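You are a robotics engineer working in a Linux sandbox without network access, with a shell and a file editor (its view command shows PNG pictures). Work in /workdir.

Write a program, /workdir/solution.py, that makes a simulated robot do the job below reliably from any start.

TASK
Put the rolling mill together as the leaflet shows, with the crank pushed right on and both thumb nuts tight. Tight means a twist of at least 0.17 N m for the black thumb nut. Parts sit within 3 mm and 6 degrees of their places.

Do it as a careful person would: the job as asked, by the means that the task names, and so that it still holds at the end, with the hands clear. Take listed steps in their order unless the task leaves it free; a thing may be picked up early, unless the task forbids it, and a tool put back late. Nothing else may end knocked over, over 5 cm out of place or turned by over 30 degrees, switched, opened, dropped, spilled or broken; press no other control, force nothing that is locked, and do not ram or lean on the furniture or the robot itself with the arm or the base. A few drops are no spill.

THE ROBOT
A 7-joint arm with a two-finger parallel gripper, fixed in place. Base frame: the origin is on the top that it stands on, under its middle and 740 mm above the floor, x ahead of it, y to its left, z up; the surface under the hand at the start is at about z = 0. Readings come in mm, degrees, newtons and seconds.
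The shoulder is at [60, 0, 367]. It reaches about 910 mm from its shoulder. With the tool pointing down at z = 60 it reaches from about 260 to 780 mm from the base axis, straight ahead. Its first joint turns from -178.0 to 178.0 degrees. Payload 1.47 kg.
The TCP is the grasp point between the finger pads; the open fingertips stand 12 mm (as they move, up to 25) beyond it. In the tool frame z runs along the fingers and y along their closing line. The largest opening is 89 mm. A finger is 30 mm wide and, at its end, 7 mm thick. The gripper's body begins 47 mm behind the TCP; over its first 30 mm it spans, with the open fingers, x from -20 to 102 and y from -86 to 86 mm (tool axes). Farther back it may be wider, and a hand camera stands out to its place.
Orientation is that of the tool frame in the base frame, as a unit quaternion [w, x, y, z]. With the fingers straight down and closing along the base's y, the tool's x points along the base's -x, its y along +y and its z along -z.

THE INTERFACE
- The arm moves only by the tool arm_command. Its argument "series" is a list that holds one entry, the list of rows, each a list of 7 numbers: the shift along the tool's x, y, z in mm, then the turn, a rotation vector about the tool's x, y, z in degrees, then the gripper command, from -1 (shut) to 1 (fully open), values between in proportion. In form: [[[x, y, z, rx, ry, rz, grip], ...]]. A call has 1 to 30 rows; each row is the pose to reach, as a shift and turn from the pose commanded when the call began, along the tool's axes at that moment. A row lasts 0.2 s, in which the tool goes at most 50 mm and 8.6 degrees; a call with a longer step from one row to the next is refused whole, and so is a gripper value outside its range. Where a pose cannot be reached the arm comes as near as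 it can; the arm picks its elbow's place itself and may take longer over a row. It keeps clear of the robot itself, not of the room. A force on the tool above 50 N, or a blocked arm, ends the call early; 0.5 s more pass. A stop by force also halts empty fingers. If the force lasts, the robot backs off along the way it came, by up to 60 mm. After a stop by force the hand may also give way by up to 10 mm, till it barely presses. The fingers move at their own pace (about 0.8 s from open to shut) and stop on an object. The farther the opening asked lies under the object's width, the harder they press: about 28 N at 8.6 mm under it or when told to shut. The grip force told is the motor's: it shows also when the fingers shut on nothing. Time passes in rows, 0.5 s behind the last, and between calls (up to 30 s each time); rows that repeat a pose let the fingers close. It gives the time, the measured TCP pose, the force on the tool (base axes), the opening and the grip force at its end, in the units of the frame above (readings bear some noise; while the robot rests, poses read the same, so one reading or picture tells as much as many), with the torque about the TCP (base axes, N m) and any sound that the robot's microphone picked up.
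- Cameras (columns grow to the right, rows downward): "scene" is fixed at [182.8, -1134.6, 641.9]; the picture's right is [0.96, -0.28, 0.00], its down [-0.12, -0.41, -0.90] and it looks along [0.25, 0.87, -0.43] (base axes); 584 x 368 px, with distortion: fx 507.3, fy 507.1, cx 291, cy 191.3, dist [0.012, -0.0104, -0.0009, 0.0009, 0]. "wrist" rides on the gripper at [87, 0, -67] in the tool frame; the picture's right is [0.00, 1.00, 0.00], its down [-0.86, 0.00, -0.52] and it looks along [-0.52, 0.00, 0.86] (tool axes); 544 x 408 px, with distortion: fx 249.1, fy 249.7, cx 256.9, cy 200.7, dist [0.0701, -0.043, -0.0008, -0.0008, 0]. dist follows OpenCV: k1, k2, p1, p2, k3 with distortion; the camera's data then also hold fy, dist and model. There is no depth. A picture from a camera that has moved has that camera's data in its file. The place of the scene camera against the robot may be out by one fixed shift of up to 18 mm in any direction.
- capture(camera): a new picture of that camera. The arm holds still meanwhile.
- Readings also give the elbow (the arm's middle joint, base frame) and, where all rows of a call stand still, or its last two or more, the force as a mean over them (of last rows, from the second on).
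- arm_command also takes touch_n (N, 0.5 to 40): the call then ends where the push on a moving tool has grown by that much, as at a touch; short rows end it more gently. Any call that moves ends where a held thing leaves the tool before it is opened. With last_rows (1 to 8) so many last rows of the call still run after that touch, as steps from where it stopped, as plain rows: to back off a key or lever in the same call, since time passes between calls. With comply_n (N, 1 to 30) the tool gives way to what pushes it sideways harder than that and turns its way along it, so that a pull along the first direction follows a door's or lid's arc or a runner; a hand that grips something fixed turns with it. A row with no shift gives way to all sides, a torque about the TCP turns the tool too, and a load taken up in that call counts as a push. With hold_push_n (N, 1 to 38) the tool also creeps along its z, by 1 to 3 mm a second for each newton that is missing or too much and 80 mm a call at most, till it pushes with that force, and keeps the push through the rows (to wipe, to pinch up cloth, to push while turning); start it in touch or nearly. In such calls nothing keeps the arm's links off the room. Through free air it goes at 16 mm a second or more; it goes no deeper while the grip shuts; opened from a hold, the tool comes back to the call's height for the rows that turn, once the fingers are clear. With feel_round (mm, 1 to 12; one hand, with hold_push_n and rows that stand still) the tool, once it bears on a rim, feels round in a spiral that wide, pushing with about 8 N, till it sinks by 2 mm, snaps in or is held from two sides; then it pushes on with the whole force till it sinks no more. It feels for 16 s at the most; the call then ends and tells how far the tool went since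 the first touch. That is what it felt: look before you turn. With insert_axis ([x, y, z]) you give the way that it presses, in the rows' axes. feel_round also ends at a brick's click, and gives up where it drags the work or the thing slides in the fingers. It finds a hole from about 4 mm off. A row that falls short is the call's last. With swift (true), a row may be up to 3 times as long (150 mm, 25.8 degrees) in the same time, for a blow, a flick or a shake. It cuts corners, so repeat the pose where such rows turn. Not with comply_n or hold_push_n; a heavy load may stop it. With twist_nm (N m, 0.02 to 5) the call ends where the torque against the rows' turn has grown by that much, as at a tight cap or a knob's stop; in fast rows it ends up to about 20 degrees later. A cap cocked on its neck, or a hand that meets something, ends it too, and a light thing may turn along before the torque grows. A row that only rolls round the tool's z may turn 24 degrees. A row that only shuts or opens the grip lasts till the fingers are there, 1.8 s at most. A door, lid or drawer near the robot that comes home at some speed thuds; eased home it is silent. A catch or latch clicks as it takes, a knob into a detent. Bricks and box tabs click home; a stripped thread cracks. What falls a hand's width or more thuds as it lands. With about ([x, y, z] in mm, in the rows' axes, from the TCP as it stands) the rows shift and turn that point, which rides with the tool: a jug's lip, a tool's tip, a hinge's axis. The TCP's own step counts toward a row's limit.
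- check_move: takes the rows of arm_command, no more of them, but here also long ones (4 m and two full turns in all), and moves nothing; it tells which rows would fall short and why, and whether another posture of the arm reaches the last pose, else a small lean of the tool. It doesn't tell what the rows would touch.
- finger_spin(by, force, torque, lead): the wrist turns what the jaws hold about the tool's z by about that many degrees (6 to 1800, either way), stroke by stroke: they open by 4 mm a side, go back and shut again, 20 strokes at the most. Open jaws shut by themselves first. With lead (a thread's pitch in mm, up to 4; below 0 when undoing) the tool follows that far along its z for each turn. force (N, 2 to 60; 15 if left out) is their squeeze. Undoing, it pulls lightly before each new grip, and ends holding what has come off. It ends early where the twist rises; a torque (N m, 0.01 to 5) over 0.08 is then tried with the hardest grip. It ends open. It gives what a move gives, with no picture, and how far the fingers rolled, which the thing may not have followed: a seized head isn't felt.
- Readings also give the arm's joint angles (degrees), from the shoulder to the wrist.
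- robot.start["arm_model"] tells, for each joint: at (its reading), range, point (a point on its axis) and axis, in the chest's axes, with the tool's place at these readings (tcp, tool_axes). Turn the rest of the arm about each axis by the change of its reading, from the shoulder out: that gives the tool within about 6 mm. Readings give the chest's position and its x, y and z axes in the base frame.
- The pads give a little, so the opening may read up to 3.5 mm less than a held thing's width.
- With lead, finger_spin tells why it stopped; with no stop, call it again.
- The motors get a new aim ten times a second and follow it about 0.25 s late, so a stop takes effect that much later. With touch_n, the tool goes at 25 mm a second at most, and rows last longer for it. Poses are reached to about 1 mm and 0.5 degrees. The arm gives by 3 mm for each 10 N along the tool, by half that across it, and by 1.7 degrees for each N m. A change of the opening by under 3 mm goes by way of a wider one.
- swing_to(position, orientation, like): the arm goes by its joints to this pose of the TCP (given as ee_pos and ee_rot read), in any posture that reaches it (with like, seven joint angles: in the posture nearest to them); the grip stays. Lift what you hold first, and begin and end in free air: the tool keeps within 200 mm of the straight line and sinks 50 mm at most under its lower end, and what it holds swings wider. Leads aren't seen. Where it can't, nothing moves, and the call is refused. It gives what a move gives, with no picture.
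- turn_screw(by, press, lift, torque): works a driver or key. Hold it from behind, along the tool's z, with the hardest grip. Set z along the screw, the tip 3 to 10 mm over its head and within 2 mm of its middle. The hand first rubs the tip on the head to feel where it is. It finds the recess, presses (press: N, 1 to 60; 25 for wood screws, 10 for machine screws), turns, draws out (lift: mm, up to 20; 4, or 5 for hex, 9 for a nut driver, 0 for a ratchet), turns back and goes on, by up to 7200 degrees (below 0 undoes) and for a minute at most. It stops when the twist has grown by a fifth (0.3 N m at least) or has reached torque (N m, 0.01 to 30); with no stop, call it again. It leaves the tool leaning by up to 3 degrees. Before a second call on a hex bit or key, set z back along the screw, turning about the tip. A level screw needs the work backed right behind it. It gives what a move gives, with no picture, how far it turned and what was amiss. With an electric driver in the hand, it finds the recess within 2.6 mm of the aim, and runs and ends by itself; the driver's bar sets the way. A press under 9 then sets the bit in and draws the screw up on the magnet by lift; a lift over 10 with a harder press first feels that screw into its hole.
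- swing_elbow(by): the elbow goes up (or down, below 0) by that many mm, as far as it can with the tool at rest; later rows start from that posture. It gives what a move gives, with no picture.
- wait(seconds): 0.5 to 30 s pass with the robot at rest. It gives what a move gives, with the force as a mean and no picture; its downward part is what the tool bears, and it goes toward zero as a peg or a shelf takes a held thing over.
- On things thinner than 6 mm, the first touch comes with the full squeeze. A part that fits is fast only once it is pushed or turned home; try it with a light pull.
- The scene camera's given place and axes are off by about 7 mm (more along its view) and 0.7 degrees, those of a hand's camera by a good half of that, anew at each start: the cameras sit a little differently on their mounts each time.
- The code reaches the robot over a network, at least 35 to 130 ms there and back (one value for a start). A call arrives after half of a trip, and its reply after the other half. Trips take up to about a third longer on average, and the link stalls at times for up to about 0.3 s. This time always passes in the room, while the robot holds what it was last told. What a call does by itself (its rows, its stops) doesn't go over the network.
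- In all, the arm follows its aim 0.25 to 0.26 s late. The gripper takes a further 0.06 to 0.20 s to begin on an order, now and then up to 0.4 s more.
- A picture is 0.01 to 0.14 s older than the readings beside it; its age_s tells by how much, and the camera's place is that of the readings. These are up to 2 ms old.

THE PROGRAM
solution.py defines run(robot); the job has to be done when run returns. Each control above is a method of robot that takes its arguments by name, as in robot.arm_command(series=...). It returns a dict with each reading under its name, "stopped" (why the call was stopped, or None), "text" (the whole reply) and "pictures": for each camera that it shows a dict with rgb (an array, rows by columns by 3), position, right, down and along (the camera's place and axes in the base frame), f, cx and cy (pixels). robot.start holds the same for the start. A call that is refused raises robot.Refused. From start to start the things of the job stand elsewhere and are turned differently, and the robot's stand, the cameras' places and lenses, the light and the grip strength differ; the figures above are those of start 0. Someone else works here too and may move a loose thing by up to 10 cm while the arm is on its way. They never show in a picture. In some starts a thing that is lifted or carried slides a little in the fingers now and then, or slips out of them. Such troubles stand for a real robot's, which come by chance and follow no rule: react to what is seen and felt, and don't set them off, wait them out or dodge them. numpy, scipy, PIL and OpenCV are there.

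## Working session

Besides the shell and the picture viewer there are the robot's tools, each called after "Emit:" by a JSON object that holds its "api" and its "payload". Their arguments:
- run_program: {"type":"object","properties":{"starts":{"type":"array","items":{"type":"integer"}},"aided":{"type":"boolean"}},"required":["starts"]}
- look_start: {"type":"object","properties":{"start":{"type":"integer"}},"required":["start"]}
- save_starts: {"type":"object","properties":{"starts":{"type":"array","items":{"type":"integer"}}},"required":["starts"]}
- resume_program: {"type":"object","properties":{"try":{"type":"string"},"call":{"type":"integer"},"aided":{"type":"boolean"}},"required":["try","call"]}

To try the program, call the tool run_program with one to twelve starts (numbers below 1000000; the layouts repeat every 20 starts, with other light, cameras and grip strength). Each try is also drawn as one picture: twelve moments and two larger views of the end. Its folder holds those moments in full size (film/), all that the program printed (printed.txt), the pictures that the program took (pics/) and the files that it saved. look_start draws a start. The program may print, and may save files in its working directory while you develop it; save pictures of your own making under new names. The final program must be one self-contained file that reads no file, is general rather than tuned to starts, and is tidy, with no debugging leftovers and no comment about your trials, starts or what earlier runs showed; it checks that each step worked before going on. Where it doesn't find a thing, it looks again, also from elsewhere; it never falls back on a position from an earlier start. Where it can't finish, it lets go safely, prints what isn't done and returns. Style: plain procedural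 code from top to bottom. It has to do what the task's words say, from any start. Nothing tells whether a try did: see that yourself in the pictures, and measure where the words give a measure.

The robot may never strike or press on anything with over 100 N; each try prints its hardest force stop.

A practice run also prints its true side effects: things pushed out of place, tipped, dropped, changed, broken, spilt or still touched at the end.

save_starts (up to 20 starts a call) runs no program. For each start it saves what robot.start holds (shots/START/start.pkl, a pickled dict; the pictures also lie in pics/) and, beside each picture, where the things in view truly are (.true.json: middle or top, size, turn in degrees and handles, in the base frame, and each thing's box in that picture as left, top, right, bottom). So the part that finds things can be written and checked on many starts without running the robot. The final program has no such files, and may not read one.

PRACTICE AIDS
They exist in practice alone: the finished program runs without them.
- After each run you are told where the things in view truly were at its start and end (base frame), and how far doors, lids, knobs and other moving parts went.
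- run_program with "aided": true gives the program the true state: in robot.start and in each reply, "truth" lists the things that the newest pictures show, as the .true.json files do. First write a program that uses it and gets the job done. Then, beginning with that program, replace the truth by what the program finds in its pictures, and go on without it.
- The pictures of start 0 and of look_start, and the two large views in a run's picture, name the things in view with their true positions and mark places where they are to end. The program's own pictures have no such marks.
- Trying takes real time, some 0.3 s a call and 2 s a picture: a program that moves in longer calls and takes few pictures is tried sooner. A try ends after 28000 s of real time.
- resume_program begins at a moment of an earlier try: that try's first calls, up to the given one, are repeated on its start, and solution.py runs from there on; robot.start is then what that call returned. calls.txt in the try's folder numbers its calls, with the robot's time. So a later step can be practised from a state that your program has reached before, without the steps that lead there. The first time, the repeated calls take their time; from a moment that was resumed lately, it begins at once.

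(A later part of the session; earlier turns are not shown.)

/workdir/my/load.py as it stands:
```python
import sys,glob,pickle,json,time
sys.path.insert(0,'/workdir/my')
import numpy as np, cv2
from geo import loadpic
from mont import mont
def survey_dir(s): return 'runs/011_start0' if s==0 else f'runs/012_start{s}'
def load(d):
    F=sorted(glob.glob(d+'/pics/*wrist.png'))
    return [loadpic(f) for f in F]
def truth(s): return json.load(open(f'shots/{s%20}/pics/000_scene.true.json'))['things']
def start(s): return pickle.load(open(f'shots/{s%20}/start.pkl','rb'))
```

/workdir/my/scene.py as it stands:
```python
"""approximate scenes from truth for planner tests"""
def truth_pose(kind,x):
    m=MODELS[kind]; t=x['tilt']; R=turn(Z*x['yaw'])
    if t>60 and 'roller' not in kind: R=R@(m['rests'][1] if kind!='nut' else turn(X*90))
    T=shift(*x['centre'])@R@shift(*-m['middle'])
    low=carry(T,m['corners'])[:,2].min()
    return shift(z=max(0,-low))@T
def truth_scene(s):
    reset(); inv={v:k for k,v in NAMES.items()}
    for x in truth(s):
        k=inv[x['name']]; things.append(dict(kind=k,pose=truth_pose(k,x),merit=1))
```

```bash
cd /workdir; cat src/d_match.py src/d_find.py
```

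```text
# ---------------------------------------------------------------- matching

things = [dict(kind="stand", pose=np.eye(4))]


def shades(picture):
    if "shades" not in picture:
        picture["shades"] = cv2.GaussianBlur((picture["rgb"] / np.float32(255)) ** np.float32(0.8), (0, 0), 0.6)
    return picture["shades"]


def grain(picture):
    """The direction of the edge at each pixel, as a complex number of twice its angle; near 0 where there is none."""
    if "grain" not in picture:
        slope = (cv2.Sobel(shades(picture), -1, 1, 0) + 1j * cv2.Sobel(shades(picture), -1, 0, 1)) / 8
        field = (slope ** 2).sum(2) / ((np.abs(slope) ** 2).sum(2) + 0.03 ** 2)
        picture["grain"] = (field * picture["free"]).astype(np.complex64)
    return picture["grain"]


def centre_of(thing):
    return carry(thing["pose"], MODELS[thing["kind"]]["middle"])


def screened(points, eye, screens):
    """Which points are hidden from an eye by other things."""
    behind = np.zeros(len(points), bool)
    for thing in screens:
        model, back = MODELS[thing["kind"]], inverse(thing["pose"])
        rays, to_thing = unit(points - eye), centre_of(thing) - eye
        near = np.flatnonzero(to_thing @ to_thing - (rays @ to_thing) ** 2 < model["radius"] ** 2)
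        if len(near):
            behind[near] |= hidden(model["solids"], carry(back, points[near]), carry(back, eye))
    return behind


def outline(model, pose, picture, most, screens=()):
    """Some of the model's edge points that a picture shows, their pixels, and the way across each edge."""
    eye = eye_of(picture)
    local = carry(inverse(pose), eye) - model["middle"]
    span = np.linalg.norm(local)
    key = (*np.round(local / span * 12).tolist(), round(np.log(span) * 4))
    if key not in model["sights"]:
        model["sights"][key] = edges_in_sight(model, local + model["middle"]).astype(np.int16)
    seen = model["sights"][key]
    seen = seen[np.linspace(0, len(seen) - 1, min(most, len(seen))).astype(int)]
    points = carry(pose, model["points"][seen])
    pixels, ahead = project(picture, np.stack([points, points + model["tangents"][seen] @ pose[:3, :3].T]))
    keep = in_view(picture, pixels) & ~screened(points, eye, screens) & (np.abs(ahead - pixels).max(1) * span > 60)
    return model["points"][seen[keep]], pixels[keep], unit(ahead - pixels)[keep, ::-1] * (1, -1), keep.mean()


def nearest_edges(picture, pixels, across, spread):
    """How far along each given direction the nearest clear edge lies, and how clear it is."""
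    steps = np.arange(-2 * spread - 2, 2 * spread + 2.01, 0.5)
    line = pixels[:, None] + steps[:, None] * across[:, None]
    before, profile, after = [sample(shades(picture), line + k * across[:, None, ::-1] * (1, -1), cv2.INTER_CUBIC)
                              for k in (-1, 0, 1)]
    profile = (before + profile + after) / 3
    slope = np.linalg.norm(profile[:, 2:] - profile[:, :-2], axis=2)
    slope *= slope > 0.6 * np.linalg.norm(after - before, axis=2)[:, 1:-1]
    a, b, c = slope[:, :-2], slope[:, 1:-1], slope[:, 2:]
    merit = ((b >= a) & (b > c)) * np.minimum(b, 0.15) * np.exp(-0.5 * (steps[2:-2] / spread) ** 2)
    best = merit.argmax(1)
    a, b, c, merit = (v[np.arange(len(pixels)), best] for v in (a, b, c, merit))
    offset = steps[2:-2][best] + 0.25 * (a - c) / np.minimum(a - 2 * b + c, -1e-9)
    return offset * (merit > 0), np.clip((b - 0.015) / 0.05, 0, 1) * (merit > 0)


LOOSE = np.array([20, 20, 20, 15, 15, 15.0])
LEVEL = np.array([20, 20, 20, 0, 0, 15.0])
ON_TABLE = np.array([20, 20, 0, 0, 0, 15.0])


def refine(kind, pose, pictures, play=LOOSE, spreads=(2.5, 1.5, 1, 1), screens=(), calibrate=False, most=300, axes=np.eye(3)):
    """Draw a model's edges onto those of the pictures. Play is how far the pose may give, along and
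    about the axes; with calibrate the camera's seat on the hand gives too."""
    model = MODELS[kind]
    play = np.r_[play, np.array([8, 8, 8, 1, 1, 1.0]) * calibrate]
    free, gone = np.flatnonzero(play), np.zeros(12)

    def changed(step):
        middle = carry(pose, model["middle"])
        return (shift(*(middle + axes @ step[:3])) @ turn(axes @ step[3:6]) @ shift(*-middle) @ pose,
                now["mount"] @ shift(*step[6:9]) @ turn(step[9:]))

    for spread in spreads:
        trials = [changed(0.1 * np.eye(12)[k]) for k in free]
        rates, offsets, weights = [np.zeros((0, len(free)))], [[]], [[]]
        for picture in pictures:
            points, pixels, across, _ = outline(model, pose, picture, most, screens)
            if len(points) > 5:
                offset, clear = nearest_edges(picture, pixels, across, spread)
                moved = np.array([project(picture, carry(p, points), m) for p, m in trials])
                rates.append(10 * np.sum((moved - pixels) * across, 2).T)
                offsets.append(offset)
                weights.append(clear)
        rates, offsets, weights = np.vstack(rates), np.concatenate(offsets), np.concatenate(weights)
        step, pull = np.zeros(12), 4 / play[free] ** 2
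        for k in range(6):
            trust = weights / (1 + ((offsets - rates @ step[free]) / (spread * max(0.5, 1.1 - 0.2 * k))) ** 2)
            step[free] = np.linalg.solve(rates.T @ (rates * trust[:, None]) + np.diag(pull + 0.05),
                                         rates.T @ (trust * offsets) - pull * gone[free])
        pose, now["mount"] = changed(step)
        gone += step
    return pose


def agreement(kind, pose, pictures, screens=()):
    """The share of a model's edges that the pictures bear out, from 0 to 1."""
    found, total = 0, 0.3
    for picture in pictures:
        points, pixels, across, share = outline(MODELS[kind], pose, picture, 300, screens)
        if len(points) > 5:
            offset, clear = nearest_edges(picture, pixels, across, 1)
            found += share * np.mean(clear * np.exp(-0.5 * (offset / 0.8) ** 2))
            total += share
    return found / max(total - 0.3, 0.6)


def search(kind, place, pictures, rests, reach, pitch):
    """The best pose for each way to lie, among all turns and shifts that bring the model's paint near a place."""
    model = MODELS[kind]
    spot, grid = model["core"].mean(0), np.arange(-reach, reach + 0.1, pitch)
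    shifts = np.array(list(itertools.product(grid, grid, model["feet"])))
    arm = np.linalg.norm((model["corners"] - spot)[:, :2], axis=1).max()
    blurs = [max(0.1, 0.4 * pitch * p["focus"][0] / np.linalg.norm(eye_of(p) - place) - 0.5) for p in pictures]
    fields = [cv2.GaussianBlur(np.dstack([grain(p).real, grain(p).imag]), (0, 0), blur).view(np.complex64)[..., 0]
              for p, blur in zip(pictures, blurs)]
    results = []
    for rest in rests:
        rest = shift(z=-carry(rest, model["corners"])[:, 2].min()) @ rest
        rest = shift(*-carry(rest, spot)[:2]) @ rest
        period = model["period"] if abs(rest[2, 2]) > 0.999 else 360
        yaws = np.linspace(0, period, int(np.radians(period) * max(arm, 25) / pitch / 1.6) + 1, endpoint=False)
        poses = [shift(*place[:2]) @ turn(Z * yaw) @ rest for yaw in yaws]
        scores = np.zeros((len(poses), len(shifts)), np.float32)
        for picture, field in zip(pictures, fields):
            middle = carry(poses[0], spot)
            moves = np.round(project(picture, middle + shifts) - project(picture, middle)).astype(int) @ (1, field.shape[1])
            for k, pose in enumerate(poses):
                _, pixels, across, share = outline(model, pose, picture, 70)
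                if len(pixels):
                    cells = np.round(pixels).astype(int) @ (1, field.shape[1])
                    wanted = ((across @ (1, -1j)) ** 2).astype(np.complex64)
                    scores[k] += (field.take(moves[:, None] + cells, mode="clip") @ wanted).real * share / len(cells)
        k, j = np.unravel_index(scores.argmax(), scores.shape)
        results.append((scores[k, j] / len(pictures), shift(*shifts[j]) @ poses[k]))
    return sorted(results, key=lambda result: -result[0])


def best_views(pictures, point, count, screens=()):
    """The nearest pictures in which a point is in plain view."""
    around = point + np.array([(0, 0, 0), (15, 0, 0), (-15, 0, 0), (0, 15, 0), (0, -15, 0)])
    clear = [p for p in pictures if np.mean(in_view(p, project(p, around)) & ~screened(around, eye_of(p), screens)) > 0.7]
    return sorted(clear, key=lambda p: np.linalg.norm(eye_of(p) - point))[:count]


def vote(pictures, middle, reach, height, pitch, screens=()):
    """A level grid of points and, for each paint, how well all the pictures that see a point agree on it."""
    steps = np.arange(-reach, reach + 0.1, pitch)
    grid = np.stack(np.meshgrid(middle[0] + steps, middle[1] + steps, height, indexing="ij"), -1)[:, :, 0]
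    total, count = np.zeros(grid.shape[:2] + (len(PAINTS),)), np.zeros(grid.shape[:2])
    for picture in pictures:
        pixels = project(picture, grid)
        seen = in_view(picture, pixels)
        seen[seen] = ~screened(grid[seen], eye_of(picture), screens)
        total += sample(paints(picture), pixels, cv2.INTER_NEAREST) * seen[..., None] / 255
        count += seen
    return grid, total / np.maximum(count, min(len(pictures), 2.5))[..., None]


# ----------------------------------------------------------------- finding

WANTED = {"plate": 1, "guard": 1, "gear": 2, "handle": 1, "long roller": 1, "grooved roller": 1, "crank": 1,
          "bearing": 4, "pressure block": 2, "nut": 2}
BERTHS = {"roller tray": [(kind, shift(0, y, 28) @ turn(Z * yaw)) for kind in ("long roller", "grooved roller") for y in (34, 99) for yaw in (0, 180)],
          "gear tray": [("gear", shift(x, -40, 16)) for x in (-85, 0)]}


def merit_of(thing):
    return thing["merit"]


def inside(thing, points):
    return depth_in(MODELS[thing["kind"]]["solids"], carry(inverse(thing["pose"]), points))


def find_frame(pictures):
    grid, votes = vote(pictures, (400, 100), 640, 70, 8)
    blue = ndimage.uniform_filter(votes[..., PAINTS.index("blue")] ** 2, 11)
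    place = grid[np.unravel_index(blue.argmax(), blue.shape)]
    views = best_views(pictures, place, 5)
    if blue.max() > 0.3 and views:
        pose = search("frame", place, views, [np.eye(4)], 28, 4)[0][1]
        return refine("frame", pose, views, ON_TABLE, (5, 3, 2, 1.5))


def plain_oblongs(pictures, length, width, count):
    """Poses of the best plain-coloured oblongs of that size on the table, clear of what is known."""
    grid, votes = vote(pictures, (400, 100), 640, 12, 8)
    plain = votes[..., 0] * (np.maximum(np.abs(grid[..., 0]) - 170, np.abs(grid[..., 1] - 45) - 205) > 0)
    for thing in things:
        plain *= inside(thing, grid) < -10
    offsets = np.stack(np.meshgrid(*[np.arange(-280, 281, 8)] * 2, indexing="ij"), -1)
    yaws, merits = np.arange(0, 180, 3), []
    for yaw in yaws:
        out = (np.abs(offsets @ turn(Z * yaw)[:2, :2]) - (length / 2, width / 2)).max(-1)
        core, border = out < 0, (out >= 0) & (out < 30)
        merits.append(cv2.filter2D(plain, -1, core / core.sum() - 0.5 * border / border.sum(), borderType=cv2.BORDER_CONSTANT))
    merits = np.array(merits)
    for _ in range(count):
        k, i, j = np.unravel_index(merits.argmax(), merits.shape)
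        yield shift(*grid[i, j, :2]) @ turn(Z * yaws[k])
        merits[:, np.linalg.norm(grid - grid[i, j], axis=2) < 0.8 * width] = -1


def find_easel(pictures):
    trials = [refine("leaflet", place @ turn(Z * yaw) @ shift(y=-95), pictures, ON_TABLE, (10, 7, 4, 2, 1.5))
              for place in plain_oblongs(pictures, 420, 190, 2) for yaw in (0, 180)]
    merits = [agreement("leaflet", pose, pictures) for pose in trials]
    return dict(kind="easel", pose=trials[np.argmax(merits)], merit=max(merits))


def find_trays(pictures, places):
    """Which tray lies at which of two places, and how it is turned."""
    fits = {}
    for (k, place), kind in itertools.product(enumerate(places), BERTHS):
        views = best_views(pictures, place[:3, 3], 5, things)
        poses = [refine(kind, place @ turn(Z * yaw), views, ON_TABLE, (8, 5, 3, 1.5)) for yaw in (0, 90, 180, 270)]
        trials = [dict(kind=kind, pose=pose, merit=agreement(kind, pose, views, things)) for pose in poses]
        log("tray", k, kind, np.round([t["merit"] for t in trials], 2))
        fits[k, kind] = max(trials, key=merit_of)
    return max(([fits[k, "roller tray"], fits[1 - k, "gear tray"]] for k in (0, 1)), key=lambda pair: sum(map(merit_of, pair)))


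def paint_spots(pictures, middle, reach, screens):
    """For each paint, the places where the pictures agree on a patch of it, the clearest first."""
    layers = [vote(pictures, middle, reach, height, 4, screens) for height in (12, 28, 50, 100)]
    spots = {}
    for k, paint in enumerate(PAINTS[1:], 1):
        width = {"blue": 7, "yellow": 2.5}.get(paint, 1.3)
        strength = np.array([ndimage.gaussian_filter(votes[..., k] ** 2, width) for _, votes in layers])
        strength -= 1.5 * ndimage.grey_opening(strength.max(0), int(4 * width + 10))
        best = strength.max(0)
        peaks = np.argwhere((best == ndimage.maximum_filter(best, int(4 * width + 3))) & (best > 0.05))
        spots[paint] = [(best[i, j], layers[strength[:, i, j].argmax()][0][i, j])
                        for i, j in sorted(peaks.tolist(), key=lambda peak: -best[tuple(peak)])]
    return spots


def paint_share(kind, pose, pictures, screens):
    model = MODELS[kind]
    points, values = carry(pose, model["core"]), [[0]]
    for picture in pictures:
        pixels = project(picture, points)
        seen = in_view(picture, pixels) & ~screened(points, eye_of(picture), screens)
        values.append(sample(paints(picture), pixels, cv2.INTER_NEAREST)[seen, PAINTS.index(model["paint"])] / 255)
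    return np.concatenate(values).mean()


def judge(kind, pose, pictures, screens):
    """A thing refined from a first guess, with how well the pictures bear it out."""
    pose = refine(kind, pose, pictures, screens=screens)
    edges, paint = agreement(kind, pose, pictures, screens), paint_share(kind, pose, pictures, screens)
    return dict(kind=kind, pose=pose, merit=edges * min(1, 0.4 + 1.5 * paint), edges=edges, paint=paint, views=pictures)


def overlap(thing, others):
    points = carry(thing["pose"], MODELS[thing["kind"]]["skin"])
    near = [o for o in others if np.linalg.norm(centre_of(o) - centre_of(thing)) < MODELS[o["kind"]]["radius"] + MODELS[thing["kind"]]["radius"]]
    return any(max(inside(o, points).max(), inside(thing, carry(o["pose"], MODELS[o["kind"]]["skin"])).max()) > 4.5
               or np.linalg.norm(centre_of(o) - centre_of(thing)) < 15 for o in near)


def leanings(kind):
    """The ways a part may lie, also with one side up on a tray's edge."""
    model, rests = MODELS[kind], []
    for rest in model["rests"]:
        upright = abs(rest[2, 2]) > 0.999
        sides = range(0, max(1, model["period"]) if upright else 360, 60 if upright else 90)
        rests += [rest] + [turn(carry(turn(Z * side), X * 18)) @ rest for side in sides if model["radius"] < 45]
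    return rests


def find_parts(pictures, wanted, middle, reach, closely=False, hints=()):
    """Look round a place for parts of the wanted kinds, besides the known things. The likeliest come first."""
    screens = [t for t in things if t["kind"] in ("frame", "easel", "stand") or t.get("seated")]
    spots, guesses = paint_spots(pictures, middle, reach, screens), []
    for kind in wanted:
        model = MODELS[kind]
        taken = screens + [t for t in things if t["kind"] in WANTED]
        free = [place for _, place in spots[model["paint"]] if all(inside(t, place) < -4 for t in taken)]
        free = sorted(free[:6], key=lambda place: np.linalg.norm(place - middle))[:3] if closely else free[:{"dark": 16, "bronze": 9}.get(model["paint"], 4)]
        starts = [*hints] + [tray["pose"] @ berth for tray in things for k, berth in BERTHS.get(tray["kind"], ()) if k == kind]
        for place in free:
            views = best_views(pictures, place, 4, screens)
            found = search(kind, place, views, leanings(kind) if closely else model["rests"], 18 if kind in ("plate", "guard") else 9,
                           2.25 if closely else 3) if views else []
            guesses += [judge(kind, pose, views, screens) for score, pose in found[:6 if closely else 2] if score > 0.1]
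        for pose in starts:
            guesses.append(judge(kind, pose, best_views(pictures, centre_of(dict(kind=kind, pose=pose)), 4, screens), screens))
    chosen = []
    for guess in sorted(guesses, key=merit_of, reverse=True):
        if guess["merit"] > 0.25 and not overlap(guess, things + chosen):
            chosen.append(guess)
    return chosen
```

```bash
cd /workdir; cat src/e_arm.py src/f_look.py src/g_plan.py
```

```text
# --------------------------------------------------------------------- arm

class Trouble(Exception):
    """A step could not be done as planned."""


def reading(reply):
    """Keep what a reply tells about the arm."""
    w, x, y, z = reply["ee_rot"]
    tool = shift(*reply["ee_pos"] - now["bias"])
    tool[:3, :3] = Rotation.from_quat([x, y, z, w]).as_matrix()
    now.update(tool=tool, gap=reply["finger_gap"], joints=np.array(reply["joint angles"], float),
               force=np.array(reply.get("mean force", reply["ft_force"]), float), stopped=reply["stopped"])
    return reply


def arm_poses(joints):
    """For rows of joint angles: the tool's poses, and each joint's point and axis."""
    arm = now["arm"]
    chain = np.tile(now["chest"], (len(joints), 1, 1))
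    points, axes = [], []
    for i, (point, axis) in enumerate(zip(np.array(arm["point"]), unit(arm["axis"]))):
        points.append(chain[:, :3, :3] @ point + chain[:, :3, 3])
        axes.append(chain[:, :3, :3] @ axis)
        link = np.tile(np.eye(4), (len(joints), 1, 1))
        link[:, :3, :3] = Rotation.from_rotvec(np.outer(joints[:, i] - arm["at"][i], axis), degrees=True).as_matrix()
        link[:, :3, 3] = point - link[:, :3, :3] @ point
        chain = chain @ link
    tool = shift(*arm["tcp"])
    tool[:3, :3] = np.transpose(arm["tool_axes"])
    return chain @ tool, np.stack(points, 1), np.stack(axes, 1)


def postures(poses, seed=None):
    """Joint angles for tool poses, with the elbow up, and whether each is reached with room to spare."""
    poses = np.asarray(poses)
    low, high = np.transpose(now["arm"]["range"]) + np.array([[8, 5, 110, 28, 60, 25, 7], [-8, -5, -110, -4, -60, -25, -7]])
    if seed is None:
        wrist = poses[:, :3, 3] - 247 * poses[:, :3, 2] - now["shoulder"]
        bearing = np.degrees(np.arctan2(wrist[:, 1], wrist[:, 0]))
        joints = np.tile([0.0, 15, 0, 110, 0, 55, 0], (len(poses), 1))
        joints[:, 0] = bearing
        facing = np.degrees(np.arctan2(poses[:, 1, 0] + poses[:, 0, 1], poses[:, 0, 0] - poses[:, 1, 1]))
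        joints[:, 6] = (bearing - facing + 180) % 360 - 180
    else:
        joints = np.array(np.broadcast_to(seed, (len(poses), 7)))
    for _ in range(24):
        joints = np.clip(joints, low, high)
        tools, points, axes = arm_poses(joints)
        twist = Rotation.from_matrix(poses[:, :3, :3] @ tools[:, :3, :3].transpose(0, 2, 1)).as_rotvec()
        miss = np.c_[poses[:, :3, 3] - tools[:, :3, 3], 250 * twist]
        if np.abs(miss).max() < 0.2:
            break
        rates = np.concatenate([np.cross(axes, tools[:, None, :3, 3] - points), 250 * axes], 2)
        stiffness = np.where((joints <= low) | (joints >= high), 1e3, [1, 1, 8, 1, 1, 1, 1]) * 60.0
        normal = rates @ rates.transpose(0, 2, 1) + stiffness[:, :, None] * np.eye(7)
        step = np.degrees(np.linalg.solve(normal, rates @ miss[:, :, None])[:, :, 0])
        joints = joints + step / np.maximum(1, np.abs(step).max(1, keepdims=True) / 25)
    return np.clip(joints, low, high), np.abs(miss).max(1) < 1.5


def room(poses, joints, gap, others, held=None, most=25.0):
    """For each tool pose, how far arm, hand and held part stay from the table and other things, up to a limit."""
    poses = np.asarray(poses)
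    bodies = [(hand_model(round(gap)), poses)] + ([(MODELS[held["kind"]], poses @ held["grip"])] if held else [])
    least = np.full(len(poses), float(most))
    for model, at in bodies:
        least = np.minimum(least, (at[:, 2, :3] @ model["corners"].T).min(1) + at[:, 2, 3])
        for thing in others:
            least = np.minimum(least, distances(model, at, MODELS[thing["kind"]], thing["pose"], float(most)))
    if joints is None:
        return least
    _, points, axes = arm_poses(joints)
    balls = [(poses[:, :3, 3] - back * poses[:, :3, 2], 48) for back in (200, 247)]
    balls += [(points[:, 4] - back * axes[:, 4], 62) for back in (0, 60, 120, 180, 240, 300)]
    for centres, radius in balls:
        least = np.minimum(least, centres[:, 2] - radius)
        for thing in others:
            if thing["kind"] in ("frame", "easel", "guard", "stand"):
                least = np.minimum(least, -inside(thing, centres) - radius)
    return least


def between(a, b, pace=46.0, turning=8.0):
    """Poses on the straight way from a to b, a row apart."""
    step = inverse(a) @ b
    n = max(1, int(np.ceil(max(np.linalg.norm(step[:3, 3]) / pace, np.linalg.norm(turn_of(step)) / turning))))
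    return [a @ part_of(step, k / n) for k in range(1, n + 1)]


def follow(poses, opening=None, **options):
    """Send the tool through poses, one a row. True if it got to the last one."""
    if opening is not None:
        now["opening"] = opening
    grip = float(np.clip(2 * now["opening"] / FULL_OPENING - 1, -1, 1))
    while poses:
        steps = [inverse(now["aim"]) @ pose for pose in poses[:30]]
        steps = list(itertools.takewhile(lambda step: np.linalg.norm(turn_of(step)) < 150, steps))
        rows = [[*map(float, step[:3, 3]), *map(float, turn_of(step)), grip] for step in steps]
        reading(now["robot"].arm_command(series=[rows], **options))
        now["aim"], poses = poses[len(steps) - 1], poses[len(steps):]
        if now["stopped"]:
            now["aim"] = now["tool"]
            return False
    now["aim"] = now["aim"] @ part_of(inverse(now["aim"]) @ now["tool"], 0.3)
    return True


def straight(goal, opening=None, pace=46.0, **options):
    return follow(between(now["aim"], goal, pace), opening, **options)


def azimuth_of(point):
    return np.degrees(np.arctan2(*(point[:2] - now["shoulder"][:2])[::-1]))


def raised(pose, joints, height):
    """The posture with the tool lifted to a height, and drawn in from the ends of its reach."""
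    out = (pose[:3, 3] - now["shoulder"]) * (1, 1, 0)
    lift = max(0, height - pose[2, 3])
    move = unit(out) * np.clip(np.clip(np.linalg.norm(out), 290, 700) - np.linalg.norm(out), -lift / 3, lift / 2) + lift * Z
    return postures([shift(*move) @ pose], joints)[0][0]


def way_through(stops):
    """Postures a row apart on the way through the given ones, and the tool's poses at them."""
    fine = np.vstack([np.linspace(a, b, 60, endpoint=False) for a, b in zip(stops, stops[1:])] + [stops[-1]])
    tools = arm_poses(fine)[0]
    steps = inverse(tools[:-1]) @ tools[1:]
    rows = np.maximum(np.linalg.norm(steps[:, :3, 3], axis=1) / 45, np.degrees(Rotation.from_matrix(steps[:, :3, :3]).magnitude()) / 7.8)
    clock = np.r_[0, np.cumsum(rows + 1e-9)]
    times = np.linspace(0, clock[-1], int(np.ceil(clock[-1])) + 1)
    joints = np.transpose([np.interp(times, clock, angle) for angle in fine.T])
    return joints, arm_poses(joints)[0]


def travel(goal, joints, opening=None):
    """Take the tool to a pose by the lowest way that is free."""
    start, gap = now["aim"], now["opening"] if opening is None else opening
    gap = now["gap"] if now["held"] else gap
    first = postures([start], now["posture"])[0][0]
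    need = min(20, room([start, goal], np.array([first, joints]), gap, things, now["held"]).min() - 1.5)
    near = np.linalg.norm((goal - start)[:2, 3]) < 130
    best = None
    for height in [0] * int(near) + [190, 250, 320, 380, 440]:
        way, poses = way_through([first, raised(start, first, height), raised(goal, joints, height), joints])
        least = room(np.vstack([poses, arm_poses((way[1:] + way[:-1]) / 2)[0]]), np.vstack([way, (way[1:] + way[:-1]) / 2]), gap, things, now["held"]).min()
        if best is None or least > best[0]:
            best = least, poses
        if least >= need:
            break
    least, poses = best
    if least < min(need, 4):
        raise Trouble("no free way")
    before, after, n = inverse(poses[0]) @ start, inverse(poses[-1]) @ goal, len(poses) - 1
    arrived = follow([poses[k] @ part_of(before, 1 - k / n) @ part_of(after, k / n) for k in range(1, n + 1)], opening)
    now["posture"] = joints if arrived else postures([now["tool"]], now["joints"])[0][0]
    if not arrived:
        raise Trouble(f"stopped on the way: {now['stopped']}")
    if differ(now["tool"], goal)[0] > 6 or np.abs(now["joints"] - joints).max() > 55:
        swing(goal, joints)


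def swing(goal, joints):
    """Go to a pose by the joints, which also brings the arm back to its planned posture."""
    x, y, z, w = Rotation.from_matrix(goal[:3, :3]).as_quat()
    log("SWING", np.round(differ(now["tool"], goal), 1), now["joints"].round(), joints.round())
    try:
        reading(now["robot"].swing_to(position=goal[:3, 3].tolist(), orientation=[w, x, y, z], like=joints.tolist()))
    except now["robot"].Refused as refusal:
        raise Trouble(f"the arm can't get there: {refusal}")
    now.update(aim=now["tool"], posture=joints)


def begin(robot):
    """Note the arm's build, and bring it, well above everything, into the elbow-up posture."""
    chest = shift(*robot.start["chest position"])
    chest[:3, :3] = np.transpose(robot.start["chest axes"])
    arm = robot.start["arm_model"]
    now.update(robot=robot, arm=arm, chest=chest, shoulder=carry(chest, arm["point"][0]), opening=FULL_OPENING, held=None)
    reading(robot.start)
    now.update(aim=now["tool"], posture=now["joints"])


# ----------------------------------------------------------------- looking

def snap():
    """A new picture. The camera's place also shows the steady offset of the tool's readings."""
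    picture = make_picture(now["robot"].capture(camera="wrist")["pictures"]["wrist"], now["gap"])
    tool = picture["told"] @ inverse(LENS_ON_TOOL)
    now["bias"] = now["bias"] + 0.15 * (now["tool"] - tool)[:3, 3]
    now["tool"] = tool
    return picture


def upright_tool(azimuth, radius, height, twist):
    """The tool pointing down; with no twist its camera is on the side away from the robot."""
    return shift(*now["shoulder"][:2], height) @ turn(Z * azimuth) @ shift(radius) @ turn(Z * twist) @ turn(X * 180)


def take_posture():
    """Rise above everything and bring the arm into its elbow-up posture, looking back at its own base."""
    straight(shift(z=max(0, 410 - now["tool"][2, 3])) @ now["aim"])
    azimuth = azimuth_of(now["tool"][:3, 3])
    for radius in (300, 400):
        pose = upright_tool(azimuth, radius, 400, 0)
        try:
            swing(pose, postures([pose])[0][0])
            break
        except Trouble:
            continue
    pose = upright_tool(-35, 250, 350, 0)
    travel(pose, postures([pose])[0][0])


def sweep(radius, twist, azimuths):
    """Pictures of the table from an arc that passes above the leaflet."""
    pictures = []
    for azimuth in azimuths:
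        pose = upright_tool(azimuth, radius, 322, twist)
        travel(pose, postures([pose])[0][0])
        pictures.append(snap())
    return pictures


def look_at(target, distance, earlier=(), apart=70):
    """Take a picture of a place from near by, from another side than the earlier pictures."""
    outward, screens = azimuth_of(target), [t for t in things if t["kind"] in ("frame", "easel", "stand", "guard", "gear tray")]
    screens = [t for t in screens if np.linalg.norm(centre_of(t) - target) > 35]
    poses, costs = [], []
    for bearing, slant, far in itertools.product(range(-150, 151, 30), (31.1, 47, -28), (1, 1.35)):
        lens = shift(*target) @ turn(Z * (outward + bearing)) @ turn(Y * (180 + slant)) @ turn(Z * -90) @ shift(z=-distance * far)
        sides = [angle_between((eye_of(p) - target)[:2], (lens[:3, 3] - target)[:2]) for p in earlier]
        poses.append(lens @ inverse(LENS_ON_TOOL))
        costs.append(differ(poses[-1], now["aim"])[1] / 40 + 6 * (far - 1) + {31.1: 0, 47: 1.5, -28: 2}[slant]
                     + max(0, apart - min(sides, default=apart)) / 8)
    joints, reached = postures(poses)
    costs = np.array(costs) + np.abs(joints[:, 6] - now["posture"][6]) / 100
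    gap = now["gap"] if now["held"] else FULL_OPENING
    around = target + 14 * np.vstack([np.eye(3), -np.eye(3)[:2]])
    for k in np.flatnonzero(reached)[np.argsort(costs[reached])]:
        eye = carry(poses[k], LENS_ON_TOOL[:3, 3])
        if screened(around, eye, screens).sum() < 2 and room(poses[k][None], joints[k][None], gap, things, now["held"])[0] > 18:
            travel(poses[k], joints[k], None if now["held"] else gap)
            return snap()
    raise Trouble("no free view")


# ------------------------------------------------------------------ grasps

# Where a part can be pinched: middle, closing line, width, and how much less it is liked.
HOLDS = {
    "bearing": [((0, 0, 22), X, 24, 0), ((0, 0, 16), Y, 34, 2)],
    "pressure block": [((0, 0, 7), X, 24, 0), ((0, 0, 7), Y, 34, 2)],
    "long roller": [((-4, 0, 0), Y, 30, 0)],
    "grooved roller": [((-7, 0, 0), Y, 30, 0)],
    "guard": [((-1, 0, 94), Y, 44, 0), ((0, 0, 90), X, 19, 2), ((0, 0, 14), Y, 44, 3)],
    "plate": [((0, 0, 6), Y, 36, 0), ((40, 35, 6), X, 22, 3), ((40, -35, 6), X, 22, 3)],
    "nut": [((0, 0, 10.5), Y, 25, 0), ((0, 0, 7.5), Z, 15, 3)],
    "gear": [((0, 0, 6.5), Y, 48, 0)],
    "handle": [((0, 0, 30), Y, 15, 0), ((0, 0, 46.4), X, 58, 2)] + [((0, 0, 6.5), carry(turn(Z * a), X), 33, 2) for a in range(0, 180, 30)],
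    "crank": [((0, 0, 0), X, 25, 2), ((22, 0, -39.7), Z, 14, 3)] + [((3, 0, 0), carry(turn(X * a), Y), 22, 0) for a in range(-36, 37, 18)],
}
# Where that middle lies on the pads: how far from their end, how far aside, and how much less it is liked.
PAD_SPOTS = [(7, 0, 0), (4, 0, 0.5)] + [(deep, aside * a, cost) for a in BOTH for deep, aside, cost in
                                        ((6, 6, 0.6), (3, 7, 1.3), (4.5, 10, 1.5), (3, 12, 3))]
STAND_OFF = 77


@functools.cache
def grasps(kind):
    """The tool's poses in a part's own axes, with the widths held and the costs."""
    tools, widths, costs = [], [], []
    for (middle, closing, width, cost), side, (deep, aside, more) in itertools.product(HOLDS[kind], BOTH, PAD_SPOTS):
        square = shift(*middle)
        ahead = X if closing[2] else -Z
        square[:3, :3] = np.transpose([np.cross(closing * side, ahead), closing * side, ahead])
        for angle in np.arange(0, 360, 10):
            tools.append(square @ turn(Y * angle) @ shift(aside, 0, deep - fingertip(width)))
            widths.append(width)
            costs.append(cost + more)
    return dict(tools=np.array(tools), widths=np.array(widths), costs=np.array(costs, float))


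def like_poses(kind, pose):
    """The poses in which a part looks and works the same."""
    axis, step = (X, 10) if "roller" in kind else (Z, MODELS[kind]["period"] or 10)
    return [pose @ turn(axis * angle) for angle in range(0, 360, step)]


def holds_at(kind, poses, way, others, most_lean=66):
    """The table of all grasps (rows) on a part at any of the poses (columns), with a first guess at their costs.
    The way lists the shifts that take the part clear of its place."""
    tools = np.array(poses)[None] @ grasps(kind)["tools"][:, None]
    along, places = tools[..., :3, 2], tools[..., :3, 3]
    lean = np.degrees(np.arccos(np.clip(-along[..., 2], -1, 1)))
    wrist = places - 247 * along - now["shoulder"]
    axial = np.sum(wrist * along, -1)
    stretch = np.hypot(axial, np.linalg.norm(wrist - axial[..., None] * along, axis=-1) - 76)
    facing = np.arctan2(tools[..., 1, 0] + tools[..., 0, 1], tools[..., 0, 0] - tools[..., 1, 1])
    twist = np.abs((np.degrees(np.arctan2(wrist[..., 1], wrist[..., 0]) - facing) + 180) % 360 - 180)
    lowest = places[..., 2] + (fingertip(grasps(kind)["widths"])[:, None] * along[..., 2]) - 15 * np.abs(tools[..., 2, 0])
    costs = (lean / 30) ** 2 + (twist / 160) ** 4 + (np.maximum(stretch - 600, 0) / 35) ** 2
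    costs[(lean > most_lean) | (twist > 167) | (stretch > 644) | (lowest < 1)] = np.inf
    return dict(kind=kind, poses=poses, way=way, others=others, tools=tools, guesses=costs, costs=costs.copy(), sifted=set(), tried={})


def cramped(least):
    return np.where(least < 1.2, np.inf, np.maximum(0, 6 - least) ** 2 / 8)


def sift_holds(table, row):
    """Add to a grasp's guessed costs how cramped the shut hand is."""
    kind, width = table["kind"], grasps(table["kind"])["widths"][row]
    columns = np.flatnonzero(np.isfinite(table["costs"][row]))
    if distances(hand_model(width + 3), grasps(kind)["tools"][row][None], MODELS[kind], np.eye(4), 3)[0] < 0.5:
        table["costs"][row] = np.inf
    else:
        table["costs"][row, columns] += cramped(room(table["tools"][row, columns], None, width, table["others"], most=6))
    table["sifted"].add(row)


def try_hold(table, row, column):
    """Check one entry of such a table for reach and room all the way in and out, and put its true cost in."""
    kind, tool = table["kind"], table["tools"][row, column]
    part, width = dict(kind=kind, pose=table["poses"][column]), grasps(kind)["widths"][row]
    drawn = [shift(*step) @ tool for step in [(0, 0, 0), *table["way"]]]
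    backs = [tool @ shift(z=-back) for back in (0, 10, 25, 50, STAND_OFF)]
    joints, reached = postures(drawn + backs)
    openings = np.minimum(width + np.array([18, 11, 6]), FULL_OPENING)
    rooms = np.zeros(len(openings))
    if reached.all():
        rooms += [room(backs, joints[len(drawn):], opening, table["others"] + [part], most=10).min() for opening in openings]
    best = np.argmax(rooms + 0.05 * openings)
    least = min(rooms[best], room(drawn, joints[:len(drawn)], width, table["others"], most=10).min())
    table["costs"][row, column] = table["guesses"][row, column] + cramped(least)
    table["tried"][row, column] = dict(pose=part["pose"], grip=inverse(grasps(kind)["tools"][row]), width=width, row=row,
                                       column=column, opening=openings[best], least=least, way=table["way"],
                                       clear_posture=joints[len(drawn) - 1], back_posture=joints[-1])


def choose_grasp(*tables, patience=600):
    """The best grasp that works in all the tables: its entry in each of them, or None."""
    for _ in range(patience):
        totals = grasps(tables[0]["kind"])["costs"] + sum(table["costs"].min(1) for table in tables)
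        row = int(totals.argmin())
        if not np.isfinite(totals[row]):
            break
        entries = [(table, row, int(table["costs"][row].argmin())) for table in tables]
        unsifted = [table for table in tables if row not in table["sifted"]]
        untried = [entry for entry in entries if entry[1:] not in entry[0]["tried"]]
        if unsifted:
            sift_holds(unsifted[-1], row)
        elif untried:
            try_hold(*untried[-1])
        else:
            return [dict(table["tried"][row, column], cost=totals[row]) for table, row, column in entries]
```

```bash
cd /workdir; cat src/h_work.py; cat my/dev.py my/notes.py
```

```text
# ---------------------------------------------------------------- handling

def known(kind):
    return next(thing for thing in things if thing["kind"] == kind)


def besides(part):
    return [thing for thing in things if thing is not part]


def screens_for(part):
    return [t for t in besides(part) if t["kind"] != "roller tray" or "roller" in part["kind"]]


def settle(goal):
    """Work off what is left between the measured pose and the goal."""
    for _ in range(2):
        distance, angle = differ(now["tool"], goal)
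        if distance < 0.6 and angle < 0.4:
            break
        now["aim"] = now["tool"]
        follow([goal])


def feel_toward(goal, outward, marks, force, beyond=5):
    """Move along a line to just beyond the goal, slowly at the marked distances from it, till the tool
    meets something. How far short of the goal it ends."""
    places, place = [], (now["aim"] - goal)[:3, 3] @ outward
    while place > -beyond:
        ahead = [mark + 2.5 for mark in marks if mark - 3 < place] or [place]
        place = max(place - 45, min(place - 1.7, max(ahead)), -beyond)
        places.append(shift(*outward * place) @ goal)
    arrived = follow(places, touch_n=force)
    short = (now["tool"] - goal)[:3, 3] @ outward
    if not arrived:
        now["aim"] = shift(*outward * short) @ goal
    return short


def set_fingers(opening):
    follow([now["aim"]], opening)


def rested(kind, pose):
    """The pose put flat on the table or a tray, if it nearly is; else None."""
    model = MODELS[kind]
    axis = X if "roller" in kind else Z if model["period"] == 0 else None
    for rest in model["rests"]:
        up = pose[:3, :3] @ rest[2, :3]
        if axis is not None:
            along, rise = pose[:3, :3] @ axis, rest[2, :3] @ axis
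            up = rise * along + np.sqrt(max(0, 1 - rise ** 2)) * unit(Z - along[2] * along)
        middle = carry(pose, model["middle"])
        flat = shift(*middle) @ turn(unit(np.cross(up, Z)) * angle_between(up, Z)) @ shift(*-middle) @ pose
        low = carry(flat, model["corners"])[:, 2].min()
        flat = shift(z=min(model["feet"], key=lambda foot: abs(foot - low)) - low) @ flat
        if np.abs(carry(flat, model["corners"]) - carry(pose, model["corners"]))[:, 2].max() < 2.4:
            return flat


def examine(part):
    """Look from two sides at where a part was thought to be, and put what is found there in its stead."""
    kind, place, views = part["kind"], centre_of(part), []
    for _ in range(2):
        views.append(look_at(place, 150 + 1.2 * MODELS[kind]["radius"], views))
    note("examine", views[0]); note("examine2", views[1])
    things[:] = besides(part)
    found = find_parts(views, [kind], place, 120, closely=True, hints=[part["pose"]])
    log("  examine", kind, place.round(), [(round(float(t["merit"]), 2), centre_of(t).round().tolist(), round(angle_between(t["pose"][:3, 2], Z))) for t in found])
    found = [part for part in found if part["merit"] > 0.35]
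    if found:
        part = max(found, key=lambda part: part["merit"] - np.linalg.norm(centre_of(part) - place) / 600)
        part["sure"] = np.linalg.norm(centre_of(part) - place) < 45
        things.append(part)
        return part


def confirm(part, picture):
    """Sharpen a part's pose with a new picture from near by."""
    kind, screens = part["kind"], screens_for(part)
    flat = rested(kind, part["pose"])
    pose = refine(kind, part["pose"] if flat is None else flat, [picture], ON_TABLE, (5, 3, 2, 1.5, 1), screens)
    merit, moved = agreement(kind, pose, [picture], screens), differ(pose, part["pose"])
    log(f"  confirm flat={flat is not None} merit {merit:.2f} moved {moved[0]:.1f} {moved[1]:.1f}")
    if flat is None:
        pose = refine(kind, pose, [picture] + part["views"], LOOSE, (2, 1.5, 1, 1), screens)
        merit = agreement(kind, pose, [picture], screens)
        log(f"  loose merit {merit:.2f} moved {np.round(differ(pose, part['pose']), 1)} tilt {angle_between(pose[:3, 2], Z):.0f}")
    if merit < 0.33 or moved[0] > 5:
        raise Trouble("it doesn't lie as it seemed to")
    part["pose"] = pose


def measure_grip(picture):
    """Read from a picture how the part sits between the fingers."""
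    part, tool = now["held"], now["tool"]
    MODELS["fingers"] = make_model(finger_solids(now["gap"] + 1)[::2], spacing=9)
    views, screens = [dict(picture, free=np.ones_like(picture["free"]))], [dict(kind="fingers", pose=tool)]
    first, o = tool @ part["grip"], "  grip"
    for play in ([9, 9, 9, 0, 9, 0], [9, 9, 0, 0, 9, 0]):
        pose = refine(part["kind"], first, views, np.array(play), (5, 3, 2, 1.5, 1, 1), screens, axes=tool[:3, :3], most=400)
        d = (carry(pose, MODELS[part["kind"]]["middle"]) - carry(first, MODELS[part["kind"]]["middle"])) @ tool[:3, :3]
        o += f" {agreement(part['kind'], pose, views, screens):.2f} {d.round(1)} {(turn_of(pose @ inverse(first)) @ tool[:3, :3])[1]:.1f}"
    log(o)
    part["grip"] = inverse(tool) @ pose


def pick(part, hold):
    """Grasp a part and lift it clear."""
    like = inverse(part["pose"]) @ hold["pose"]
    tool = hold["pose"] @ inverse(hold["grip"])
    travel(tool @ shift(z=-STAND_OFF), hold["back_posture"], hold["opening"])
    part["sure"] = False
    picture = snap()
    note("before", picture)
    confirm(part, picture)
    pose = part["pose"] @ like
    tool = pose @ inverse(hold["grip"])
    straight(tool @ shift(z=-24), pace=22)
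    short = feel_toward(tool, -tool[:3, 2], [], 6, 0)
    stopped = now["stopped"]
    set_fingers(0)
    log(f"  grasp short {short:.1f} {stopped} off {(inverse(tool) @ now['tool'])[:3, 3].round(1)} gap {now['gap']} of {hold['width']} force {now['force']}")
    if not -4.5 < now["gap"] - hold["width"] < 2.5:
        set_fingers(hold["opening"])
        straight(tool @ shift(z=-STAND_OFF), pace=20)
        raise Trouble("the grasp missed")
    picture = snap()
    miss = (inverse(now["tool"]) @ tool)[:3, 3]
    things[:] = besides(part)
    part.update(grip=shift(miss[0], 0, miss[2]) @ hold["grip"], gap=now["gap"])
    now["held"] = part
    note("closed", picture)
    measure_grip(picture)
    straight(shift(*hold["way"][-1]) @ tool, pace=20)
    now["posture"] = hold["clear_posture"]
    log(f"  lifted gap {now['gap']} force {now['force']}")


def let_go(hold):
    """Open the fingers and draw them back."""
    part = now["held"]
    part["pose"] = now["tool"] @ part["grip"]
    things.append(part)
    now["held"] = None
    set_fingers(hold["opening"])
    straight(now["aim"] @ shift(z=-25), pace=13)
    straight(now["aim"] @ shift(z=25 - STAND_OFF), pace=27)
    now["posture"] = hold["back_posture"]


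def put_down(hold):
    tool = hold["pose"] @ inverse(now["held"]["grip"])
    travel(shift(*hold["way"][-1]) @ tool, hold["clear_posture"])
    note("aside", snap())
    straight(shift(z=12) @ tool, pace=25)
    short = feel_toward(tool, Z, [0], 4)
    log(f"  put down short {short:.1f} {bool(now['stopped'])} force {now['force']}")
    part = now["held"]
    let_go(hold)
    part.update(pose=hold["pose"], views=[], sure=True)


def free_spots(part, count):
    """Level places on the table or a tray, in easy reach and far from all other things."""
    trays = [t for t in things if "tray" in t["kind"]]
    outline_points = np.vstack([carry(t["pose"], MODELS[t["kind"]]["corners"]) for t in trays + [known("frame")]])
    hull = ConvexHull(outline_points[:, :2]).equations
    spots = np.array([upright_tool(azimuth, radius, 4, 0)[:3, 3] for azimuth in range(-90, 91, 3) for radius in range(300, 601, 20)])
    on_tray = np.max([inside(t, spots) for t in trays], 0) > 0
    rim = np.min([np.abs((np.abs(carry(inverse(t["pose"]), spots)[:, :2]) - MODELS[t["kind"]]["half"][:2]).max(1)) for t in trays], 0)
    rim = np.where(on_tray, rim, np.minimum(rim, -(spots[:, :2] @ hull[:, :2].T + hull[:, 2]).max(1)))
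    clear = np.full(len(spots), 130.0)
    for thing in besides(part):
        skin = carry(thing["pose"], MODELS[thing["kind"]]["skin"])
        skin = skin[skin[:, 2] > 9]
        if len(skin):
            clear = np.minimum(clear, np.where(inside(thing, spots + 10 * Z) > 0, 0, KDTree(skin[:, :2]).query(spots[:, :2])[0]))
    merits = np.minimum(clear, rim - MODELS[part["kind"]]["half"][:2].max() + 95) - np.abs(np.linalg.norm((spots - now["shoulder"])[:, :2], axis=1) - 430) / 5
    merits[rim < 25] = -np.inf
    chosen = []
    for _ in range(count):
        best = merits.argmax()
        chosen.append(np.r_[spots[best, :2], 8 * on_tray[best]])
        merits[np.linalg.norm(spots - spots[best], axis=1) < 70] = -np.inf
    return chosen


def placings(part, rests):
    """Poses in which a part could be put down for a new grasp."""
    model = MODELS[part["kind"]]
    return [shift(*spot) @ turn(Z * yaw) @ shift(*-carry(rest, model["middle"])[:2], -carry(rest, model["corners"])[:, 2].min()) @ rest
            for spot in free_spots(part, 2) for rest in rests for yaw in range(0, 360, 30)]


LIFT = [Z * 20, Z * 60]


def plan_move(part, step):
    """The holds for taking a part to its seat, or else to a spot where it can be grasped anew."""
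    kind, others, frame = part["kind"], besides(part), known("frame")["pose"]
    lying = holds_at(kind, like_poses(kind, part["pose"]), LIFT, others)
    seated = holds_at(kind, like_poses(kind, frame @ step["place"]), [frame[:3, :3] @ w for w in step["way"]], others, step["lean"])
    direct = choose_grasp(lying, seated)
    if direct and direct[0]["cost"] < 7:
        return direct, True
    aside = holds_at(kind, placings(part, MODELS[kind]["rests"][:1]), LIFT, others)
    for _ in range(12):
        second = choose_grasp(aside, seated)
        if not second or direct and direct[0]["cost"] < second[0]["cost"] + 3:
            break
        first = choose_grasp(lying, holds_at(kind, like_poses(kind, second[0]["pose"]), LIFT, others))
        if first:
            return first, False
        aside["costs"][:, second[0]["column"]] = np.inf
        aside["guesses"][:, second[0]["column"]] = np.inf
    if direct:
        return direct, True
    aside = holds_at(kind, placings(part, MODELS[kind]["rests"]), LIFT, others)
    for table in ("costs", "guesses"):
        aside[table] += [angle_between(pose[:3, 2], Z) / 10 for pose in aside["poses"]]
    first = choose_grasp(lying, aside)
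    if not first:
        raise Trouble("no way to grasp it")
    return first, False
exec(open('my/load.py').read())
for f in('a_head','b_solid','c_parts','d_sight','d_match'): exec(open(f'src/{f}.py').read())
now['shoulder']=np.array([60,0,367.])
def overlay(kind,T,p,sc=3,pad=12,gam=.7,screens=()):
    pts,uv,_,_=outline(MODELS[kind],T,p,400,screens)
    if len(uv)==0: return np.zeros((9,9,3),np.uint8)
    a=np.maximum(uv.min(0)-pad,0).astype(int); b=(uv.max(0)+pad).astype(int)
    im=p['rgb'][a[1]:b[1],a[0]:b[0],::-1]
    if sc>20: sc=sc/max(im.shape)
    im=cv2.resize(((im/255.)**gam*255).astype(np.uint8),None,fx=sc,fy=sc,interpolation=cv2.INTER_CUBIC)
    for q in (uv-a+.5)*sc-.5: cv2.circle(im,(int(round(q[0])),int(round(q[1]))),1,(0,255,0),-1)
    return im
def calibrated(s):
    now['mount']=np.eye(4)
    P=[make_picture(p,88.8) for p in load(survey_dir(s))]; now['white']=white_of(P)
    tr=[x for x in truth(s) if 'frame' in x['name']][0]
    T=shift(*tr['centre'][:2])@turn(Z*tr['yaw'])@shift(14.6)
    refine('frame',T,best_views(P,np.array(tr['centre']),8),np.array([.1,.1,0,0,0,1.]),(4,3,2.5,1.5,1),calibrate=True)
    return P
def ortho(P,T,xr,yr,z,sc,n=3,grid=20):
    loc=np.stack(np.meshgrid(np.arange(xr[0],xr[1],1/sc),np.arange(yr[1],yr[0],-1/sc),[z*1.]),-1)[:,:,0]; W=carry(T,loc)
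    acc=0;cnt=0
    for p in P:
        uv=project(p,W); w=in_view(p,uv)*(300/np.linalg.norm(W-eye_of(p),axis=2))**n
        acc=acc+sample(p['rgb'],uv,cv2.INTER_CUBIC)*w[...,None];cnt=cnt+w
    im=(acc/(cnt[...,None]+1e-12))[...,::-1].astype(np.uint8); g=im.copy()
    for u in range(int(np.ceil(xr[0]/grid))*grid,xr[1],grid):
        x=int((u-xr[0])*sc); cv2.line(g,(x,0),(x,9999),(0,255,0),1); [cv2.putText(i,str(u),(x+1,10),0,.33,(255,255,255),1) for i in(im,g)]
    for v in range(int(np.ceil(yr[0]/grid))*grid,yr[1],grid):
        y=int((yr[1]-v)*sc); cv2.line(g,(0,y),(9999,y),(0,255,0),1); [cv2.putText(i,str(v),(1,y-1),0,.33,(255,255,255),1) for i in(im,g)]
    return cv2.addWeighted(im,.75,g,.25,0)
exec(open('src/d_find.py').read())
def log(*a): print('   ',*a)
NAMES={'frame':'rolling mill frame','plate':'mill top plate','guard':'yellow gear guard','gear':'brass adjusting gear','handle':'red adjusting handle','long roller':'long shaft roller','grooved roller':'grooved roller','crank':'rolling mill crank','bearing':'bronze bearing block','pressure block':'steel pressure block','nut':'black thumb nut'}
def report(found,tr,allofthem=False):
    used=set(); line=[]
    for t in found:
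        c=centre_of(t); d,i=min((np.linalg.norm(c-x['centre']),i) for i,x in enumerate(tr)); x=tr[i]
        tilt=angle_between(t['pose'][:3,2],Z)
        ok=d<8 and x['name']==NAMES[t['kind']]
        if ok: used.add(i)
        if ok and not t.get('spare') and d<3 and not allofthem: line.append(f"{t['kind'][:4]} {t['merit']:.2f}/{d:.1f}"); continue
        if t['merit']>.3 or ok or not t.get('spare'): print(f"   {'ok ' if ok else 'BAD'} {'spare' if t.get('spare') else ''} {t['kind']} {c.round()} m={t['merit']:.2f} e={t['edges']:.2f} p={t['paint']:.2f} c={t.get('coarse',0):.2f} tilt {tilt:.0f} | {x['name']} d={d:.1f} tilt {x['tilt']}")
    print('   '+' '.join(line))
    for i,x in enumerate(tr):
        if i not in used and 'frame' not in x['name']: print('   MISSED',x['name'],x['centre'],x['tilt'])
for f in open('my/pieces').read().split()[6:]: exec(open(f).read())
exec(open('my/mock.py').read())
STANDING=things[0]
def reset(): things[:]=[STANDING]
exec(open("my/scene.py").read())
"""usage: notes.py rundir regex cols  -> montage of noted pictures with overlays"""
exec(open('my/dev.py').read())
import re
def notes(d,pat='.'): 
    return [(f,pickle.load(open(f,'rb'))) for f in sorted(glob.glob(d+'/note_*.pkl')) if re.search(pat,f.split('/')[-1])]
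def use(n):
    now['mount']=n['mount']; now['white']=n['white']; things[:]=n['things']; return n['picture']
def draw(im,p,kind,T,col,sc,off,screens=()):
    q=dict(p,free=np.ones_like(p['free']))
    _,uv,_,_=outline(MODELS[kind],T,q,500,screens)
    for u in (uv-off+.5)*sc-.5: cv2.circle(im,(int(round(u[0])),int(round(u[1]))),1,col,-1)
if __name__=='__main__':
    ims=[]; ov=len(sys.argv)<5
    for f,n in notes(sys.argv[1],sys.argv[2]):
        p=use(n); off=np.array([117,60]); sc=400/280
        im=p['rgb'][60:340,117:397,::-1]; im=cv2.resize(((im/255.)**.75*255).astype(np.uint8),None,fx=sc,fy=sc,interpolation=cv2.INTER_CUBIC)
        if ov and n['held']: draw(im,p,n['held']['kind'],n['tool']@n['held']['grip'],(0,255,0),sc,off)
        im=np.ascontiguousarray(im[::-1,::-1]); cv2.putText(im,f.split('/')[-1][5:-4],(4,14),0,.5,(0,255,255),1); ims.append(im)
    mont(ims,'my/t.png',int(sys.argv[3]))
```

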